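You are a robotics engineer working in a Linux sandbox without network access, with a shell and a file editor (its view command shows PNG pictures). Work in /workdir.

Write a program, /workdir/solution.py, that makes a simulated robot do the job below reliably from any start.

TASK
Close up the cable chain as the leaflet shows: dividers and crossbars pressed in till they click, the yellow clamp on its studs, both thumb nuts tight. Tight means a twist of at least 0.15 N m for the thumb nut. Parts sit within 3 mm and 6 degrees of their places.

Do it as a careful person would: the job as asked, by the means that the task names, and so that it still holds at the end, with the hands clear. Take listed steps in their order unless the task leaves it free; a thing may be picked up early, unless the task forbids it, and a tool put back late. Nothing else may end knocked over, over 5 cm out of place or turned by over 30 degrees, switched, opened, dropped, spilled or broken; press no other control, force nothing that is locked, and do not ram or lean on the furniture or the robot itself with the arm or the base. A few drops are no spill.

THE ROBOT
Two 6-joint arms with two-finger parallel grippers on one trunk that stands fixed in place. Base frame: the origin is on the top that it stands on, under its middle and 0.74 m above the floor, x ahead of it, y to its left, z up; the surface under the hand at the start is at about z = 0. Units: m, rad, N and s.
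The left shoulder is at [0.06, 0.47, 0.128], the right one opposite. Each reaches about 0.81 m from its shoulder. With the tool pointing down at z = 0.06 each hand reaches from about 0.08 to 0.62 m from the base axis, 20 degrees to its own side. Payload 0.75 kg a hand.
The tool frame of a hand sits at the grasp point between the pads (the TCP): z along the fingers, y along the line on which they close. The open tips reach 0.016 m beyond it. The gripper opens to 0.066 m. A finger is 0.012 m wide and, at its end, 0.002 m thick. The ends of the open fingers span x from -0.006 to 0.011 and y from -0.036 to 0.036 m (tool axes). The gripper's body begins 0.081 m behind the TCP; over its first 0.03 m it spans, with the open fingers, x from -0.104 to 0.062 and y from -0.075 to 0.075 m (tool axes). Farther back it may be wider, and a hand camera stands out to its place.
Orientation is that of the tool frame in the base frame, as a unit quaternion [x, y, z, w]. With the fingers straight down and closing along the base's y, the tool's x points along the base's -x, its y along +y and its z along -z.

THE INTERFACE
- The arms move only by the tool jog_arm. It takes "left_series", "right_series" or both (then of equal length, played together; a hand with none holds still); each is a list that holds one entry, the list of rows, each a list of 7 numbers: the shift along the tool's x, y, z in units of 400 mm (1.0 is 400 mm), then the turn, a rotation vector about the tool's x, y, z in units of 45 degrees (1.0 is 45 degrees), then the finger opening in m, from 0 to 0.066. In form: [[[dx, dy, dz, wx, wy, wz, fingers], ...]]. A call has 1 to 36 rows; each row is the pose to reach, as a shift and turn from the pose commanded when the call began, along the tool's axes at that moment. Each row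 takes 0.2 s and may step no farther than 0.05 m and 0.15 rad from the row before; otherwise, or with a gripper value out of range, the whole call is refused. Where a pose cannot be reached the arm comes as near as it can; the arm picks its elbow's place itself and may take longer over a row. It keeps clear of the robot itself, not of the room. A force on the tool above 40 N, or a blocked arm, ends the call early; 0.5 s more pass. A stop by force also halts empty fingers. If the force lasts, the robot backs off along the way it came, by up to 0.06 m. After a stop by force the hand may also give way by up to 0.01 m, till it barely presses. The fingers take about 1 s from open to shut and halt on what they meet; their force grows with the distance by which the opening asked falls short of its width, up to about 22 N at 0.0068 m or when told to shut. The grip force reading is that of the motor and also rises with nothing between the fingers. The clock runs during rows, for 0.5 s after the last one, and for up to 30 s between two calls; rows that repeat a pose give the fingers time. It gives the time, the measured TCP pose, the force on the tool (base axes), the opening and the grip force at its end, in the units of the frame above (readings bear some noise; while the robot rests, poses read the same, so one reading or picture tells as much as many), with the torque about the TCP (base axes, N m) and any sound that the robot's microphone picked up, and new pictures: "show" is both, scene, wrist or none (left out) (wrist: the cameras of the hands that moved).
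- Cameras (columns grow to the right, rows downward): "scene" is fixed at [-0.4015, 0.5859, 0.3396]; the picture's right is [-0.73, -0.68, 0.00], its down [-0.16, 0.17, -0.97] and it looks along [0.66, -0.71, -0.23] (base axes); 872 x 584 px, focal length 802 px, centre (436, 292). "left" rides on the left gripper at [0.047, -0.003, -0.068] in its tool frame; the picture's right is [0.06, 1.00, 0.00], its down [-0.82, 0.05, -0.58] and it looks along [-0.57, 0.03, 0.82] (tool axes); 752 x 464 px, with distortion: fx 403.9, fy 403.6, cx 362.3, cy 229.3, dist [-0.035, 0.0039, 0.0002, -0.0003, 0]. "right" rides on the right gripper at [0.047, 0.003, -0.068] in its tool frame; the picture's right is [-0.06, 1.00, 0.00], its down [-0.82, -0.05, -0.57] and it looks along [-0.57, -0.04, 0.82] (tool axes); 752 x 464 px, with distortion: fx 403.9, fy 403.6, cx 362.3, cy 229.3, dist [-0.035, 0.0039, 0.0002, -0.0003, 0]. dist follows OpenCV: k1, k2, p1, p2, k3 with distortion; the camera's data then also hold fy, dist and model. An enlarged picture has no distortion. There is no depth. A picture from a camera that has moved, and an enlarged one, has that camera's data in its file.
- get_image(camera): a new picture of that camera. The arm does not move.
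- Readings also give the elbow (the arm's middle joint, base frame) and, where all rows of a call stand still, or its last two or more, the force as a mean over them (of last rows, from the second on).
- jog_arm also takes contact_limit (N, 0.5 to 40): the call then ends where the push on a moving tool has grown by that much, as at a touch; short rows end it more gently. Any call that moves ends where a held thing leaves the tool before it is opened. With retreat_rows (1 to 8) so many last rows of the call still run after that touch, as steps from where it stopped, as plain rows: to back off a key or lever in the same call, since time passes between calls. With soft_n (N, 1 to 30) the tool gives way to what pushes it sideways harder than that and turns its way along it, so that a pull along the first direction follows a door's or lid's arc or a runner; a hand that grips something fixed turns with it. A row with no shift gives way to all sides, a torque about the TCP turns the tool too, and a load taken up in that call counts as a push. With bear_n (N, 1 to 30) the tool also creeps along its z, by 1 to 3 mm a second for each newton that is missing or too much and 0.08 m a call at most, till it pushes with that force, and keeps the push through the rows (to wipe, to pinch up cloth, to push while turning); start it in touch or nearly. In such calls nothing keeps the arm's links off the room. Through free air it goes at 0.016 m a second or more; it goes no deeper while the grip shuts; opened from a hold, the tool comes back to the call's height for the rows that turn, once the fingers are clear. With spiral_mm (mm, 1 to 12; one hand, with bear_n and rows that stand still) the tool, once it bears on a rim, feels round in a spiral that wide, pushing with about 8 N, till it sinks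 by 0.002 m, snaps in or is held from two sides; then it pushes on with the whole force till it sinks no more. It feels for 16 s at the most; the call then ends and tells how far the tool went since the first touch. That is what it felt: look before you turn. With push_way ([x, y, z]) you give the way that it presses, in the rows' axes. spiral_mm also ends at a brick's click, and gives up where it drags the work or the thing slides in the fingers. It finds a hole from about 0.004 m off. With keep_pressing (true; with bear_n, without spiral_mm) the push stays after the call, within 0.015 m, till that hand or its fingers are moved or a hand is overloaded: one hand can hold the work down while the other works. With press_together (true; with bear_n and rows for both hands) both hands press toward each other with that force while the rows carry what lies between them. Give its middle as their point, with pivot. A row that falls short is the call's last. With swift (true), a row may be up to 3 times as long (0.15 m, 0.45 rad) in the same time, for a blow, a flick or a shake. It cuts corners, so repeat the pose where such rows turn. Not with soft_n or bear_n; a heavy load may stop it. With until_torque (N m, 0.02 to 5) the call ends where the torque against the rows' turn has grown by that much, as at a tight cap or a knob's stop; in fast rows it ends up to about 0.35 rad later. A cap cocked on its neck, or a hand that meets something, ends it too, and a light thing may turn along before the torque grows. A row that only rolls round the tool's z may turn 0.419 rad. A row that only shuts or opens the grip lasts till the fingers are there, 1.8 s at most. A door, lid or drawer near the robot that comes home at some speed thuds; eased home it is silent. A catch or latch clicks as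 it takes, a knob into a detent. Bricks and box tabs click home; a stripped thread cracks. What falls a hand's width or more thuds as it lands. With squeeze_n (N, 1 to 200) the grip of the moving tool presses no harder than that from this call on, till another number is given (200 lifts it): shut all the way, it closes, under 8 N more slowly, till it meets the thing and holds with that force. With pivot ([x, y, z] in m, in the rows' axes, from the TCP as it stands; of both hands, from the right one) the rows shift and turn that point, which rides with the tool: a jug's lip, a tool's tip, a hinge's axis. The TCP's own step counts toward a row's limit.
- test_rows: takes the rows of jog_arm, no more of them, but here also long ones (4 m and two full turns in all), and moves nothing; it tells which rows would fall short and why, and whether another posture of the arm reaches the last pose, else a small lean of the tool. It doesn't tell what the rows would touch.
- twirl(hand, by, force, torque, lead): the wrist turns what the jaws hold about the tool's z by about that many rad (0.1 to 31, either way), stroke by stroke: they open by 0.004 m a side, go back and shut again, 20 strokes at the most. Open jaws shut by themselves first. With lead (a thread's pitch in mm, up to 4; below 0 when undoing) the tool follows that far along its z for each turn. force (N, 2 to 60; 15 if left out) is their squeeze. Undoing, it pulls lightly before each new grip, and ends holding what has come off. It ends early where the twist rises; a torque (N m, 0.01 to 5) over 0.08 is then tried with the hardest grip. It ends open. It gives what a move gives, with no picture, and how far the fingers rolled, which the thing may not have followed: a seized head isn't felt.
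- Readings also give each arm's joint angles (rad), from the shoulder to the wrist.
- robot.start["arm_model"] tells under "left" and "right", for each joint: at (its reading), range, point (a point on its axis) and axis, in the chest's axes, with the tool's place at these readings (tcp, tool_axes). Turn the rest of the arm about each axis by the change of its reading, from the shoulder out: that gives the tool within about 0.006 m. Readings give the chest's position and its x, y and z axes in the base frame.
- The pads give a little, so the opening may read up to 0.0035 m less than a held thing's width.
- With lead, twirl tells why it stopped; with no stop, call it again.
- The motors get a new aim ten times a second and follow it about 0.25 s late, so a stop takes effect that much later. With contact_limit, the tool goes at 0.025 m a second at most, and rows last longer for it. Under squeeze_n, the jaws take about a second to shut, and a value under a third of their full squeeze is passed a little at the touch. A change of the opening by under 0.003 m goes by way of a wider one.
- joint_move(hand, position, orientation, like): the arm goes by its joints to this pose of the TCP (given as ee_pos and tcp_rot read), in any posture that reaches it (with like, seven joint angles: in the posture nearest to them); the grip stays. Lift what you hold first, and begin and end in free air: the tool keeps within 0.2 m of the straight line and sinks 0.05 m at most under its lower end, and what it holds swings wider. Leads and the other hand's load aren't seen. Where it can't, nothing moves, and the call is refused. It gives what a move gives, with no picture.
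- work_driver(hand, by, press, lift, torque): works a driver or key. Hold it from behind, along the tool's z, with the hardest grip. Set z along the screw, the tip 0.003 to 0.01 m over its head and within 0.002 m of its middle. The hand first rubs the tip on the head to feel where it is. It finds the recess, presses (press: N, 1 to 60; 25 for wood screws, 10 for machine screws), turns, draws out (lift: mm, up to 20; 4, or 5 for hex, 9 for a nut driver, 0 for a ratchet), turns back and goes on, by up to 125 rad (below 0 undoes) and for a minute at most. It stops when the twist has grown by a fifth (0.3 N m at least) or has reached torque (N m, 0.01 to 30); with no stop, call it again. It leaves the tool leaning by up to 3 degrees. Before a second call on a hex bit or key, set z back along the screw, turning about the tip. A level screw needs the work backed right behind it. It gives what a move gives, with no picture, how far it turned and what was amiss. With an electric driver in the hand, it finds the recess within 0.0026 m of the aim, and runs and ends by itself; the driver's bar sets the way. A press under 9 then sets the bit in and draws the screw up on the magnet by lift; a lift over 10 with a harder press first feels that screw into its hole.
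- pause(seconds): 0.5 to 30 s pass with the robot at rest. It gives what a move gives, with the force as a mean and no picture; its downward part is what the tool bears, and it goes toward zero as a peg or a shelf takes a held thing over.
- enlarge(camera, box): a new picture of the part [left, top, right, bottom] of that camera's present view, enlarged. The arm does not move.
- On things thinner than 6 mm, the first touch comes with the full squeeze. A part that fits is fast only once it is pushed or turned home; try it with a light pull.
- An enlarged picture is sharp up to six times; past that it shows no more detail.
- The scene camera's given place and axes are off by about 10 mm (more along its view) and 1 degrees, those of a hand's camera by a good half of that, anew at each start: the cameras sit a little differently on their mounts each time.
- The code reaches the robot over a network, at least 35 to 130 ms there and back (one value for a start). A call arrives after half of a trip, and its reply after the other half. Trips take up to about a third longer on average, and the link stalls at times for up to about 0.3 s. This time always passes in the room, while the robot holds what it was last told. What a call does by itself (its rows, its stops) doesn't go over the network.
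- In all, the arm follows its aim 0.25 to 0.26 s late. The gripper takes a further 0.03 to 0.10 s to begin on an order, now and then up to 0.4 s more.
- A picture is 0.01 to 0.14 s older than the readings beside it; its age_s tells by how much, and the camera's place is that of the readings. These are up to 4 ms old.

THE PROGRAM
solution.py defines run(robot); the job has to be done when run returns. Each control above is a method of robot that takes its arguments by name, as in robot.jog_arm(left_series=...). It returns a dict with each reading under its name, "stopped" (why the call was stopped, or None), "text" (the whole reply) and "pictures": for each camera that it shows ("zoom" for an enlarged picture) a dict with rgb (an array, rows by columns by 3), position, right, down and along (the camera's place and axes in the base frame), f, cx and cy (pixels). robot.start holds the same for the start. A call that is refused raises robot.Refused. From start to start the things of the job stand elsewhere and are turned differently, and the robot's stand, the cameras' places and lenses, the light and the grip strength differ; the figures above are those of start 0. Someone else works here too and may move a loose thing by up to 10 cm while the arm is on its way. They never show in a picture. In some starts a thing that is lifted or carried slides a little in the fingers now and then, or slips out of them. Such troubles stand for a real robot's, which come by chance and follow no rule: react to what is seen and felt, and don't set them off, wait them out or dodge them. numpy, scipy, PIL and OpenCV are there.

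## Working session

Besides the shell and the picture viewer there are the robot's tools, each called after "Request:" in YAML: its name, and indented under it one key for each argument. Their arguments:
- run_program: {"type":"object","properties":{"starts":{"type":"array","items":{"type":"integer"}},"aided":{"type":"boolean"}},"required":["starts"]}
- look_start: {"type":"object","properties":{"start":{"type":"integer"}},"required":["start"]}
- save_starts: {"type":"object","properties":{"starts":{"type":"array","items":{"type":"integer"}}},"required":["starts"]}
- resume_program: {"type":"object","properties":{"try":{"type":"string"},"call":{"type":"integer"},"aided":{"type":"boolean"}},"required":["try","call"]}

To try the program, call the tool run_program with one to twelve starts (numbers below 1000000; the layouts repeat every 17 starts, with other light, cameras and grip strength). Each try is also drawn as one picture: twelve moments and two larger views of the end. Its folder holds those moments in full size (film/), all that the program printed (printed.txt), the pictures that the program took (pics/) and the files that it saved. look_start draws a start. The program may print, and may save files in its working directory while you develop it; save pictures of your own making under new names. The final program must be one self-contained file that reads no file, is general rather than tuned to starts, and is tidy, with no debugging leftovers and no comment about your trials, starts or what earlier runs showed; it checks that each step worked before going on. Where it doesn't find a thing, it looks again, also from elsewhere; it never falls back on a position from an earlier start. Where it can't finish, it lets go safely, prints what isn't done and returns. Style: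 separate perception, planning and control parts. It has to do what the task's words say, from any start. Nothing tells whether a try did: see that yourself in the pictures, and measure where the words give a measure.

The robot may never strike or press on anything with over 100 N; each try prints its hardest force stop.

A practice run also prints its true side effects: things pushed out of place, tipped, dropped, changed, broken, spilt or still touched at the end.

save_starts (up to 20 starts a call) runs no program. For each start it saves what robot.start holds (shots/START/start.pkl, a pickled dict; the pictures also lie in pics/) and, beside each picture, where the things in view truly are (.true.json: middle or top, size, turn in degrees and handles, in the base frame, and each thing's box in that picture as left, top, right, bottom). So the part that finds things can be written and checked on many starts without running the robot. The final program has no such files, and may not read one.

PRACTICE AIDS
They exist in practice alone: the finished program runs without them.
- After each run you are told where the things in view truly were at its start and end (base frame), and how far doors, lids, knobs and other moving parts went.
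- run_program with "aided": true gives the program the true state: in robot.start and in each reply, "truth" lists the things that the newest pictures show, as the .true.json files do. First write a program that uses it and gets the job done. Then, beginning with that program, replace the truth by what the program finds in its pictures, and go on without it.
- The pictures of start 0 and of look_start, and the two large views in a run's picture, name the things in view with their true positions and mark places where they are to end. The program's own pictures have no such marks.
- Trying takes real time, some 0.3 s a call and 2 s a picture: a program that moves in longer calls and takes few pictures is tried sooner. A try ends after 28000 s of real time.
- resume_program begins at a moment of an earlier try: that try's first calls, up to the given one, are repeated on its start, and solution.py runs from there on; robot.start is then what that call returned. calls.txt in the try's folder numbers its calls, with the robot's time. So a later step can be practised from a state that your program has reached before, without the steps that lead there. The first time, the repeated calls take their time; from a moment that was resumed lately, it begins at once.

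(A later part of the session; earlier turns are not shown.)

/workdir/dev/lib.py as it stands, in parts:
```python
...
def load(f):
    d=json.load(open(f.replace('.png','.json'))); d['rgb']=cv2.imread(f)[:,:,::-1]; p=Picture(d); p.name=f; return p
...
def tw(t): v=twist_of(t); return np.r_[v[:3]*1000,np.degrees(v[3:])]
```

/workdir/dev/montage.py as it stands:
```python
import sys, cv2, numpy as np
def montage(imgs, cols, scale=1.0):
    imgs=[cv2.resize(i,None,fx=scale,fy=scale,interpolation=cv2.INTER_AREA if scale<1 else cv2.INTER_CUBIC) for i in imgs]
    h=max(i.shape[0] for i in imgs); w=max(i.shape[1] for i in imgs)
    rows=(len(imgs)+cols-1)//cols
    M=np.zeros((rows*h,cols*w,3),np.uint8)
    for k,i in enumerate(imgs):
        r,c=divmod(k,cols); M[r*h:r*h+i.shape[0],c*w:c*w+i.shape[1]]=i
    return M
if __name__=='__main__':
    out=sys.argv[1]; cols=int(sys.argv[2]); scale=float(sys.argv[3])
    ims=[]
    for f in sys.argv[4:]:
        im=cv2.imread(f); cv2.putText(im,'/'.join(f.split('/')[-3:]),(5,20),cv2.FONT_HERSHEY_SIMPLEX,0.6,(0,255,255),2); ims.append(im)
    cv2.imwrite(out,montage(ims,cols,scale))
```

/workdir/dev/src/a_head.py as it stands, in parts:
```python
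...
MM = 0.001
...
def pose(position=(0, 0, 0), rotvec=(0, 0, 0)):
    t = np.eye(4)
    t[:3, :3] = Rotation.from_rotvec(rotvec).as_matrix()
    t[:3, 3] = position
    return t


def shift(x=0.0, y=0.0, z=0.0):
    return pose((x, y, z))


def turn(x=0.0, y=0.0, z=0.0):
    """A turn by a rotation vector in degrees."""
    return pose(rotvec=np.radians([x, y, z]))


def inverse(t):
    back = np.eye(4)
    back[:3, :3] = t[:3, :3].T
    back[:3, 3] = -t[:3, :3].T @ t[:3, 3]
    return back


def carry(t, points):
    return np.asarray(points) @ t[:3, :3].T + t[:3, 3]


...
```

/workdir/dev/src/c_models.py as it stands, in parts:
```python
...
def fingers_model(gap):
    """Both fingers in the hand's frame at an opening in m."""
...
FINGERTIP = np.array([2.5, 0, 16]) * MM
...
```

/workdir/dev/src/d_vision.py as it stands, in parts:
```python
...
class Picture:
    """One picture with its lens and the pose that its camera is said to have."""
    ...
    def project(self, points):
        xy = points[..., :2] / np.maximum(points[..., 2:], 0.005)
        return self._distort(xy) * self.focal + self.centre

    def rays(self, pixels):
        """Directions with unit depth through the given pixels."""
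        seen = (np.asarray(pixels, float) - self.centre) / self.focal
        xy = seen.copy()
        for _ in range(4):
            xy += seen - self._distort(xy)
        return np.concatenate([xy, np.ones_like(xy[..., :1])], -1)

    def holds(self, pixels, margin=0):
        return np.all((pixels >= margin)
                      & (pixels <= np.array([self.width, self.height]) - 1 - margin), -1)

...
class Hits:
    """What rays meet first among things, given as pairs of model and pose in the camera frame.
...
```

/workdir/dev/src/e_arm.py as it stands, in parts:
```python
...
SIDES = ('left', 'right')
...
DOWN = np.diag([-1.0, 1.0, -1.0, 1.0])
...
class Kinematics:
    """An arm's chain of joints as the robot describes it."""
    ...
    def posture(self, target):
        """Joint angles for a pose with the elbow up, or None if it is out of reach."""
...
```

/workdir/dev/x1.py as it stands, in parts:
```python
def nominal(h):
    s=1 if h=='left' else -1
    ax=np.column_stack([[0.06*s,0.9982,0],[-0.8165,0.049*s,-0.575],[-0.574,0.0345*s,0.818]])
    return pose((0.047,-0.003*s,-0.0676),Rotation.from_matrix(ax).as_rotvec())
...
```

View /workdir/pics/m1.png

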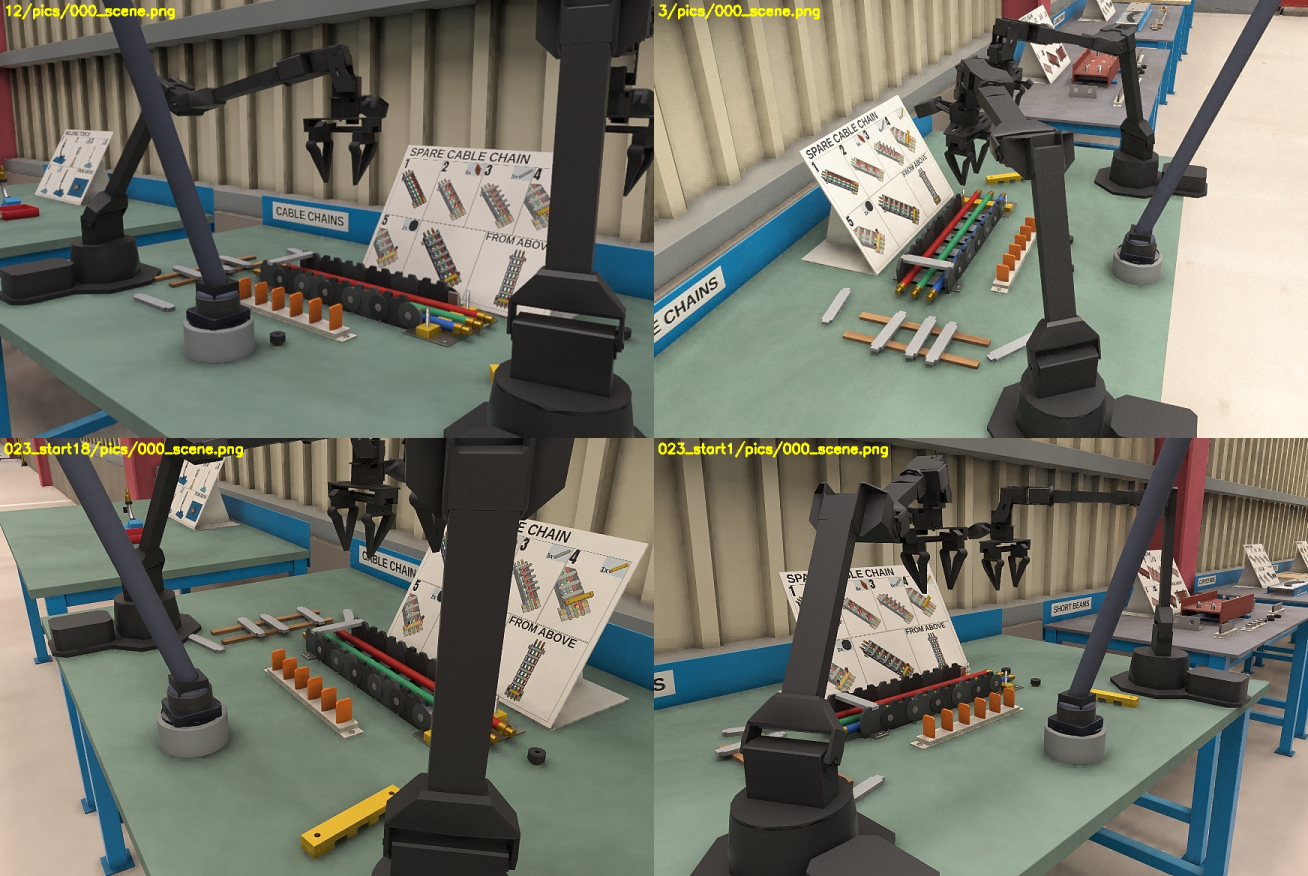

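```bash
cd /workdir/dev; cat > cov.py <<'E'
from lib import *
st=pickle.load(open('../shots/4/start.pkl','rb'))
K={h:Kinematics(st['arm_model'][h],st['chest position']) for h in SIDES}
P=load('../shots/4/pics/000_left.png')
def hp(x,y,z,yaw,lean): return shift(x*MM,y*MM,z*MM)@turn(z=yaw)@DOWN@turn(y=lean)@shift(*-FINGERTIP)
gx,gy=np.meshgrid(np.arange(20,640,10),np.arange(-560,561,10),indexing='ij')
pts=np.c_[gx.ravel(),gy.ravel(),np.full(gx.size,8)]*MM
def fmask(h,gap):
    T=inverse(nominal(h)); u,v=np.meshgrid(np.arange(0,752,4),np.arange(0,464,4))
    H=Hits(P.rays(np.stack([u,v],-1).reshape(-1,2)),[(fingers_model(gap),T)],T@shift(z=1)@turn(180))
    return cv2.dilate((H.thing==0).reshape(u.shape).astype(np.uint8),np.ones((7,7)))>0
FM={(h,g):fmask(h,g) for h in SIDES for g in (0,0.066)}
def cover(h,H,gap,lim=50):
    C=H@nominal(h); q=carry(inverse(C),pts); px=P.project(q)
    ok=P.holds(px,20)&(q[:,2]>0.05); d=pts-C[:3,3]
    ok&=np.hypot(d[:,0],d[:,1])<-d[:,2]*np.tan(np.radians(lim))
    i=np.clip((px/4).astype(int),0,[187,115]); ok&=~FM[h,gap][i[:,1],i[:,0]]
    return ok.reshape(gx.shape)
want=(np.hypot(gx-60,np.abs(gy)-470)<600)&(np.hypot(gx-60,np.abs(gy)-470)>100)&(np.hypot(gx,gy)>50)&(np.abs(gy)<530)&(gx>25)
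if __name__=='__main__':
  for gap in (0,0.066):
    C=[]
    for x in range(100,521,70):
      for y in range(60,481,70):
        for z in (200,250):
          for yaw in (-180,-135,-90,-45,0,45,90):
            for lean in (0,20):
                H=hp(x,y,z,yaw,lean); 
                if x>300 and y<300 and carry(H,[[-.104,0,-.1]])[0,0]>.47: continue
                if x>330 and y<300: continue
                q=K['left'].posture(H)
                if q is None or q[2]<0.45 or abs(q[4])>1.95 or np.hypot(x-60,y-470)<170: continue
                c=cover('left',H,gap); C.append(((x,y,z,yaw,lean),(c|c[:,::-1])&want))
    got=np.zeros_like(want); print('gap',gap,len(C))
    for k in range(7):
        b=max(C,key=lambda c:(c[1]&~got).sum()); got|=b[1]; print(b[0],round(got.sum()/want.sum(),3))
E
time python3 cov.py
```

```text
gap 0 765
(240, 340, 250, -45, 0) 0.371
(310, 130, 250, 90, 0) 0.634
(170, 270, 250, 0, 0) 0.805
(240, 270, 250, -135, 20) 0.905
(380, 340, 250, -45, 0) 0.959
(310, 200, 250, -90, 0) 0.993
(380, 340, 250, 45, 0) 0.999
gap 0.066 765
(310, 340, 250, -90, 20) 0.538
(310, 270, 250, 90, 20) 0.774
(310, 340, 250, -45, 0) 0.883
(170, 60, 250, 90, 20) 0.981
(240, 200, 250, -135, 20) 0.992
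(310, 410, 250, 0, 0) 1.0
(100, 60, 200, -180, 0) 1.0
real	0m4.984s
user	0m4.942s
sys	0m0.111s
```

```bash
cd /workdir/dev; cat e5.py e6.py; cut -c1-200 ../runs/025_start1/printed.txt | head -150
```

```text
def go(robot):
    x=X(robot,shift(.355,.025,0)); L,R=x.arms['left'],x.arms['right']
    rng=np.random.default_rng(int(abs(robot.start['left_ee_pos'][0])*1e4))
    variant=int(round(robot.start['left_ee_pos'][0]*1e4))%2
    print('variant',variant)
    R.move(down(330,-420,200,0))
    for A,spots in ((L,[(355,115,0),(355,-125,0),(340,0,-90),(300,-200,0)]),(R,[(300,-190,0),(410,-190,90)])):
        if A is R: L.move(down(330,400,200,0))
        for px,py,yaw in spots:
            A.move(down(px,py,130,yaw),down(px,py,100,yaw))
            for trial,(back,n) in enumerate(((2.5,3),(2.5,5),(4,3))):
                H=down(px+rng.uniform(-3,3),py+rng.uniform(-3,3),90,yaw)
                goal=A.joints_for(H); way=np.sign(A.joints_for(shift(z=-.01)@H)-goal); way[[0,3,5]]=1
                way[1]=1
                c=goal+A.lead_for(way); E=[]
                extra_=np.array([.004,.010,.006,.006,.008,.008])
                for it in range(4):
                    d=way*(2*A.BAND+extra_*back/2.5)
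                    rows=[c-d,c-d]+[c-d*(1-(k+1)/n) for k in range(n)]
                    A.play(rows); e=(carry(A.hand,FINGERTIP)-carry(H,FINGERTIP))*1000; E.append(e)
                    if it<3: c=c+goal-A.joints
                p0=carry(A.hand,FINGERTIP); rot=np.degrees(rotvec_of(A.hand@inverse(H)))
                dq=A.joints_for(shift(z=-.006)@A.hand)-A.joints
                A.play([c+dq*(k+1)/3 for k in range(3)])
                print(A.side[0],(px,py),back,n,*np.round(E,1),'rot',rot.round(1),'down',((carry(A.hand,FINGERTIP)-p0)*1000).round(1),way,(A.lag*1000).round(0))
            A.move(down(px,py,130,yaw))
def go(robot):
    x=X(robot,shift(.355,.025,0)); L,R=x.arms['left'],x.arms['right']
    R.move(down(330,-420,200,0)); A=L
    H=down(355,50,90,0); A.move(down(355,50,130,0),H)
    goal=A.joints_for(H); way=np.array([1,1,1,1,-1,1.]); c=goal+A.lead_for(way); A.play([c])
    d=way*(2*A.BAND+np.array([.004,.010,.006,.006,.008,.008])); e1=np.eye(6)[1]; e5=np.eye(6)[5]
    w=d*[1,0,0,1,1,1]; m=c-A.BAND*way
    V={'ramp':[c-d/2,c-d,c-d,c-d*.66,c-d*.33,c],
       'ramp+nudge':[c-d/2,c-d,c-d,c-d*.66,c-d*.33,c,c-.012*e1,c],
       'ramp+roll':[c-d/2,c-d,c-d,c-d*.66,c-d*.33,c,c+.03*e5,c-.03*e5,c],
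       'slow':[c-d/2,c-d,c-d]+[c-d*k for k in (.7,.5,.35,.25,.17,.1,.05,0)],
       'slow+nudges':[c-d/2,c-d,c-d]+[c-d*k-.012*e1*(i%2==0) for i,k in enumerate((.6,.35,.25,.17,.1,.05,0,0))],
       'wrist only':[m-w,m-w]+[m-w*k-.012*e1*(i%2==0) for i,k in enumerate((.5,.2,0,0))],
       'dither':[m+d*k for k in (-.6,-.6,.55,.55,-.45,-.45,.35,.35,-.25,.15,0)],
       'step':[c-d/2,c-d,c-d,c-d*.5,c,c,c]}
    for name,rows in V.items():
        Q=[];P=[];F=[]
        for it in range(9):
            A.play(rows); Q.append(A.joints); P.append(carry(A.hand,FINGERTIP)); F.append(A.force)
        Q=np.array(Q[1:])*1000; P=np.array(P[1:])*1000
        print('%-12s'%name,'std q',Q.std(0).round(1),'std p',P.std(0).round(2),'lag',(rows[-1]*1000-Q.mean(0)).round(1),'waist',(Q[:,0]-Q[:,0].mean()).round(1))
    p=carry(A.hand,FINGERTIP)
    for k in range(3):
        A.read(robot.pause(seconds=1.0)); print('creep',((carry(A.hand,FINGERTIP)-p)*1000).round(2))
mount right [ 6.53  0.31 -5.07 -0.2   0.37 -0.45] 0.89 327
look right 0.8 806 miss [-0.26  2.48 -0.09  0.75 -2.43 -0.66] after [ 0.08  0.    0.03  0.   -0.03  0.  ]
look right 0.86 864 miss [ 1.65 -0.21  0.34 -0.47  0.07 -0.02] after [ 0.03 -0.05 -0.01 -0.02 -0.01 -0.01]
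wrist [ 0.83 -0.11  0.04 -3.25 -0.3   0.06]
loose [ 0.21  4.39  1.05 -0.2  -0.02 -0.07] 1.0 259 [0.11 0.1  0.19 0.14 0.78 0.04]
loose [-0.33  0.29 -0.43  0.06 -0.05 -0.05] 1.0 308 [0.08 0.07 0.09 0.08 0.61 0.03]
at grasp [-1.66 -1.09  0.63  0.24 -0.46 -0.31]
0.0234 
held [ 0.92  0.32 -0.05  0.23  0.11  0.83] 0.93 396 [0.05 0.04 0.05 0.05 0.41 0.02]
look right 0.75 314 miss [ 0.6   0.01 -0.37  0.06 -0.28 -0.07] after [ 0.05  0.06 -0.02  0.04 -0.06  0.  ]
held [-0.03 -0.18  0.23 -0.19  0.06 -0.03] 0.9 379 [0.05 0.04 0.06 0.05 0.42 0.02]
hover [-0.9 -0.6 33.6 -0.3  0.3 -0. ] [-2.2 -1.2  2.6] [ 0. 14. -4.  6. -1. -3.] 
aim True 1 [-0.1  0.3 33.6 -0.5  0.5 -0. ] [-1.1 -0.3 -1.5] [ 1. -7. -1.  6. -1.  1.] 
sunk [ 0.7 -1.2 24.5 -1.6 -0.3 -0. ] [-3.  -3.4  1.6] [ 0. 13. -2.  8. -0. -6.] 
down [-0.1 -0.5  5.3 -0.5  0.2  0.3] [-0.6 -0.6 20.1] [  6.  20.  12.  -0. -18.   9.] 
open [ 0.3  0.1  5.6 -0.4  0.1  0.5] [0.2 0.5 0.4] [ 2. -3.  1. 10. -7.  1.] 
loose [-4.79  4.7   0.12  0.04  0.03 -0.36] 0.99 121 [0.14 0.08 0.37 0.56 0.48 1.08]
loose [ 0.09  0.23  0.1   0.03 -0.16  0.02] 0.89 155 [0.08 0.05 0.18 0.41 0.36 0.77]
at grasp [ 0.31  0.44  0.67  0.17 -0.01  0.19]
0.0223 
held [-0.4  -0.15 -0.04  0.06  0.33 -0.07] 0.79 196 [0.06 0.04 0.1  0.32 0.37 0.66]
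G [-0.87 -0.   12.87] wrist [ 1.01 -0.1  -0.15 -3.1  -1.87 -0.01]
look right 0.65 345 miss [-0.06 -0.18  0.15  0.    0.    0.08] after [ 0.03  0.03  0.02  0.   -0.    0.04]
held [ 0.06  0.03  0.17  0.13  0.1  -0.64] 0.59 141 [0.07 0.05 0.15 0.37 0.42 0.77]
hover [ 0.   0.4 14.9  0.4 -0.1 -0.3] [0.8 1.2 4.2] [  0.  10.   9.  10.  -5. -14.] 
aim True 1 [-0.2 -0.4 14.8  0.4  0.1 -0.1] [ 0.6  1.5 -2.3] [-1. -9.  1.  8. -3. -6.] 
sunk [ 0.6 -0.1  9.1  0.7 -0.7  0.3] [1.1 0.4 3.5] [ 2. 16.  2.  5. -0.  1.] 
sunk [ 0.4 -0.1  6.5  0.9 -0.8  0.4] [-2.2 -5.1  3.1] [ 2. 15.  3.  7.  1. -4.] 
sunk [ 0.3 -0.1  6.4  1.  -0.9  0.5] [-3.  -4.6  7.5] [ 2. 22.  3.  7. -3. -5.] 
stroke 1.86 tw 0.08 gap 22.3 [   0.3   -0.2    5.8    3.     0.5 -105.9] [-4.  -4.8  7.7] [ 2. 20.  4.  7. -3.  9.] 
stroke 4.49 tw 0.01 gap 22.8 [   0.3    0.5    6.6    3.1    0.7 -105.1] [-0.8 -2.3 -1.2] [ 2. -8.  3.  9. -6.  6.] 
stroke 4.49 tw 0.10 gap 22.5 [   0.3   -0.     7.2    3.     0.9 -104.1] [-0.7 -0.9 -3. ] [-1. -7.  1. 10. -0.  6.] 
stroke 4.49 tw 0.05 gap 22.5 [   0.3    0.3    7.3    3.1    1.1 -103.1] [1.9 2.1 0.5] [  1. -10.   3.   9.  -5.  10.] 
stroke 4.49 tw 0.01 gap 23.0 [   0.2    0.2    7.9    3.     1.1 -102.1] [2.1 0.5 0.1] [ 1. -7.  1.  8. -1.  9.] 
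stroke 4.48 tw 0.04 gap 22.3 [   0.2    0.1    8.3    3.     1.3 -101.3] [1.6 1.6 1.2] [ 0. -8.  2.  9. -2.  4.] 
stroke 4.49 tw 0.11 gap 22.8 [   0.1    0.5    8.7    3.1    1.4 -100.6] [ 0.6 -0.6 -0.4] [ 1. -8.  2.  9. -4.  5.] 
stroke 4.49 tw 0.01 gap 22.4 [   0.2   -0.2    9.2    2.8    1.4 -100. ] [ 0.7 -0.1 -0.4] [-0. -7. -0.  7.  2.  2.] 
stroke 4.48 tw 0.10 gap 22.5 [  0.5   0.6   9.4   3.    1.5 -98.9] [ 0.4 -1.7  2. ] [ 3. -8.  1.  7. -5. 12.] 
stroke 2.32 tw -0.02 gap 0.0 [14.8  3.2  8.   1.9 -3.8 26. ] [-1.9 -2.4 -0.3] [0. 0. 0. 0. 0. 0.] stopped in row 9 (right hand): the held thing left the tool; the commanded pose is now the measured on
more 0.006 tw -0.01 lag 6 
more 0.007 tw -0.00 lag 12 
more 0.019 tw -0.00 lag 5 
more 0.010 tw -0.01 lag 6 
more 0.008 tw 0.02 lag 11 
more 0.017 tw 0.00 lag 6 
look right 0.52 368 miss [-0.09  0.03  0.48  0.02  0.06 -0.  ] after [-0.04  0.02  0.03  0.    0.    0.  ]
loose [-0.05 -0.02 -0.1   0.01 -0.11 10.71] 0.63 80 [0.19 0.08 0.43 0.62 0.48 1.36]
mount left [ 7.24 -7.33 -3.66  0.18 -0.45  0.73] 0.95 355
look left 0.75 1080 miss [-0.78 -7.65 -0.77  2.55  0.94 -2.68] after [-0.01 -0.   -0.   -0.    0.   -0.  ]
loose [ 8.51 -3.92  0.58 -0.36  0.17 -0.37] 0.98 209 [0.06 0.11 0.27 0.26 0.92 0.05]
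loose [ 0.05 -0.05  0.03  0.15 -0.43 -0.09] 0.98 248 [0.04 0.09 0.14 0.14 0.77 0.04]
at grasp [-2.93  0.5   0.45  0.1  -0.36  0.19]
0.0209 
held [ 0.13 -0.47 -0.73 -1.13 -0.37 -0.08] 0.52 196 [0.03 0.05 0.12 0.11 0.5  0.03]
look left 0.8 549 miss [-0.37 -0.37  0.03  0.04  0.11 -0.01] after [-0.05  0.   -0.01  0.01  0.05 -0.  ]
held [ 0.09  0.43  1.56  1.29  0.1  -0.15] 0.77 286 [0.03 0.04 0.08 0.1  0.52 0.03]
hover [-0.1 -0.8 12.2 -0.3 -0.5 -0. ] [  8.5 -10.7  -1.5] [ -3. -29.  14.  -7.  -9.   8.] 
aim True 0 [-0.1 -0.8 12.2 -0.3 -0.5 -0. ] [  8.5 -10.7  -1.5] [ -3. -29.  14.  -7.  -9.   8.] 
sunk [ 0.6  0.6  5.8 -0.1 -1.2 -0. ] [-1.6 -1.1  6. ] [-7. 28. -3. -5.  3.  3.] 
press [ 0.1  1.1  1.  -0.1 -1.7  0. ] [ 1.7 -2.2  4.1] [-7. 20.  4. -6.  4.  2.] 
open [-0.2  1.9  0.5 -0.4 -2.   0. ] [ 4.4 -5.   0.1] [-9. -6. -0. -2.  1. -0.] 
loose [-0.3   1.1   1.02 -0.23 -0.17 -0.15] 0.87 219 [0.07 0.07 0.18 0.27 1.34 0.04]
4 [-2.8 91.  53.5] [-3.2  5.2  5.4] heard: snap
loose [-0.2   0.19  0.78 -1.96 -0.21 -0.14] 0.85 193 [0.07 0.1  0.21 0.21 1.34 0.05]
loose [ 9.21 -4.45  2.01 -0.23  0.28 -0.41] 0.96 213 [0.06 0.12 0.27 0.25 0.89 0.05]
loose [ 0.11 -0.02 -0.01  0.03 -0.34  0.04] 0.94 253 [0.04 0.07 0.13 0.14 0.76 0.04]
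at grasp [-1.81  0.49  0.14  0.23 -0.45 -0.01]
0.0209 
held [-0.09 -0.66 -1.33 -1.34  0.03 -0.24] 0.49 184 [0.04 0.06 0.15 0.13 0.57 0.04]
look left 0.68 459 miss [-0.41 -0.09 -0.52  0.16 -0.04 -0.01] after [ 0.    0.1  -0.    0.06  0.    0.02]
held [ 0.41  0.56  1.78  1.35 -0.07  0.31] 0.78 287 [0.03 0.04 0.11 0.16 0.53 0.03]
hover [ 1.6 -2.4  8.  -0.2 -0.5  0.5] [  8.  -12.8   0.1] [ -4. -27.   3.  -5.  -1.   1.] 
aim True 5 [-0.2 -0.4  9.4 -0.8 -0.8  0.2] [ 1.  -2.5 -0.2] [-6. -0. -7. -4.  2.  3.] 
sunk [ 0.4 -0.9  3.7 -0.9 -1.5  0.4] [-2.2  1.7  4.1] [-8. 24. -6. -2.  4.  0.] 
press [ 0.3 -0.9  2.9 -1.  -1.7  0.4] [-2.4  5.1  6.8] [-8. 28. -3. -5.  2.  4.] 
press 8 [ 0.2 -0.8  2.8 -1.1 -1.7  0.4] [-4.8  9.1 11.7] [-8. 38.  3. -6.  2.  4.] 
press 14 [ 0.2 -0.7  2.8 -1.2 -1.8  0.5] [ 0.4 -1.6 19.7] [-8. 49. 10. -7.  2.  5.] 
press 20 [ 0.3 -0.6  2.9 -1.4 -2.   0.5] [-2.3  2.9 23.7] [-9. 59. 19. -4.  1.  2.] 
press 26 [-0.1  0.1 -1.  -1.5 -2.4  0.3] [ 2.8 -3.4 26. ] [-11.  64.  25.  -3.   5.   4.] heard: snap
open [-0.6 -0.6 -0.2 -1.7 -2.4  0.4] [-5.8  9.3 -2.7] [-7. -2. -3. -6.  1.  5.] 
loose [-0.09  0.28 -0.12 -0.06 -0.06  0.05] 0.94 225 [0.05 0.08 0.13 0.17 0.92 0.04]
4 [ 0.2 30.9 53.6] [-4.8  8.3  5.8] 
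8 [ 0.2 30.9 53.6] [ 0.4  0.6 14.1] 
12 [ 0.2 31.  53.6] [ 1.  -0.7 18.9] 
16 [ 0.1 31.  53.6] [ 4.7 -7.  25.1] 
20 [ 0.1 31.1 53.4] [  7.2 -10.1  31.5] 
25 [ 0.2 31.1 53.5] [ 10.7 -14.   33.8] 
30 [ 0.2 31.1 53.6] [ 5.8 -8.8 37.3] 
Traceback (most recent call last):
  File "solution.py", line 769, in run
    try: go(robot)
         ~~^^^^^^^
  File "solution.py", line 901, in go
    L.relax(); L.opening=0.034
    ~~~~~~~^^
  File "solution.py", line 700, in relax
    return self.play([self.joints + self.neutral], **options)
           ~~~~~~~~~^^^^^^^^^^^^^^^^^^^^^^^^^^^^^^^^^^^^^^^^^
  File "solution.py", line 649, in play
    self.read(self.robot.jog_arm(**{self.side + '_series': [rows]}, **options))
              ~~~~~~~~~~~~~~~~~~^^^^^^^^^^^^^^^^^^^^^^^^^^^^^^^^^^^^^^^^^^^^^^
  File "solution.py", line 760, in call
    r=getattr(s._r,name)(**kw); s.last=r
Refused: row 1 steps farther than a row can; nothing moved
```

```bash
cd /workdir/dev; cat > t13.py <<'E'
from lib import *
for k in range(17):
    s=pickle.load(open(f'../shots/{k}/start.pkl','rb'))
    out=[]
    for h in SIDES:
        p=Picture(s['pictures'][h]); tool=pose(s[h+'_ee_pos'],Rotation.from_quat(s[h+'_tcp_rot']).as_rotvec())
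        out+=[tw(inverse(nominal(h))@inverse(tool)@p.stated),p.focal]
    print(k,*out)
E
python3 t13.py; grep -h "^mount" ../runs/*/printed.txt | sort | uniq | head -20
```

```text
0 [-0.22  0.37  0.42 -0.03  0.01  0.01] [403.9 403.6] [ 0.85 -1.38 -0.27 -0.06  0.06 -0.05] [403.9 403.6]
1 [0.11 0.59 0.46 0.09 0.08 0.  ] [403.9 403.6] [-0.54 -1.12 -0.33  0.06  0.06  0.06] [403.9 403.6]
2 [-0.67  0.29  0.02 -0.05  0.09  0.11] [403.9 403.6] [ 0.16 -0.51 -0.27  0.09  0.1   0.01] [403.9 403.6]
3 [-0.4   0.02 -0.31  0.04  0.08  0.04] [403.9 403.6] [ 0.32  0.29 -0.11  0.08  0.01  0.04] [403.9 403.6]
4 [-0.48  0.19  0.19  0.03 -0.01  0.07] [403.9 403.6] [ 0.23 -0.98 -0.25  0.04  0.03 -0.01] [403.9 403.6]
5 [-0.16 -0.16 -0.45 -0.09  0.02 -0.01] [403.9 403.6] [ 0.74 -0.48  0.09  0.03 -0.05 -0.06] [403.9 403.6]
6 [ 0.03 -0.85 -0.42 -0.1  -0.02 -0.04] [403.9 403.6] [ 0.62  0.32  0.42 -0.01 -0.02 -0.02] [403.9 403.6]
7 [ 0.32 -0.14 -0.49 -0.07  0.01 -0.01] [403.9 403.6] [-0.19  0.24  0.26 -0.19 -0.04 -0.06] [403.9 403.6]
8 [ 0.09  0.16  0.31  0.01  0.01 -0.15] [403.9 403.6] [-0.48 -0.41 -0.24  0.11  0.05 -0.01] [403.9 403.6]
9 [ 0.27  0.01  0.3  -0.06 -0.03 -0.14] [403.9 403.6] [-0.79 -0.88  0.06 -0.08 -0.04 -0.13] [403.9 403.6]
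10 [ 0.49 -0.19 -0.28  0.01 -0.06  0.03] [403.9 403.6] [-0.68  0.35  0.56  0.01 -0.01  0.06] [403.9 403.6]
11 [-0.07 -0.69 -0.31 -0.01  0.15  0.03] [403.9 403.6] [ 0.1   0.48  0.64 -0.04  0.1   0.02] [403.9 403.6]
12 [-0.16 -0.24 -0.37 -0.01  0.02  0.08] [403.9 403.6] [ 0.51  0.59  0.87 -0.06 -0.08  0.13] [403.9 403.6]
13 [-0.36 -0.2  -0.23 -0.06  0.04  0.04] [403.9 403.6] [ 0.34 -0.32  0.08 -0.06  0.1   0.08] [403.9 403.6]
14 [-0.01 -0.61 -0.47  0.03  0.02  0.08] [403.9 403.6] [ 0.65  0.17  0.56 -0.01  0.    0.09] [403.9 403.6]
15 [-0.18  0.65 -0.09  0.13 -0.05  0.09] [403.9 403.6] [-0.52 -0.67 -0.29  0.01 -0.05 -0.05] [403.9 403.6]
16 [ 0.78  0.12  0.02  0.14 -0.   -0.06] [403.9 403.6] [-0.76  0.45  0.14  0.17 -0.07 -0.03] [403.9 403.6]
mount left [ 6.6  -6.71 -1.61  0.03 -0.68  0.96] 0.58 216
mount left [ 7.24 -7.33 -3.66  0.18 -0.45  0.73] 0.95 355
mount left [ 7.24 -7.33 -3.66  0.18 -0.46  0.73] 0.95 353
mount left [ 7.24 -7.34 -3.66  0.18 -0.45  0.73] 0.95 354
mount left [ 7.24 -7.34 -3.66  0.18 -0.45  0.73] 0.95 355
mount left [ 7.25 -7.34 -3.67  0.18 -0.45  0.73] 0.96 357
mount left [ 7.25 -7.35 -3.68  0.16 -0.42  0.7 ] 0.82 308
mount right [ 1.49 -6.2   4.15 -0.24  0.23  0.4 ] 0.91 321
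mount right [ 6.43  3.31  0.15 -0.22  0.56 -0.52] 0.91 335
mount right [ 6.53  0.31 -5.07 -0.2   0.37 -0.45] 0.89 327
mount right [ 6.53  0.31 -5.07 -0.2   0.37 -0.45] 0.89 328
mount right [ 6.53  0.31 -5.07 -0.21  0.37 -0.45] 0.89 329
mount right [ 6.54  0.32 -5.13 -0.15  0.37 -0.43] 0.88 323
```

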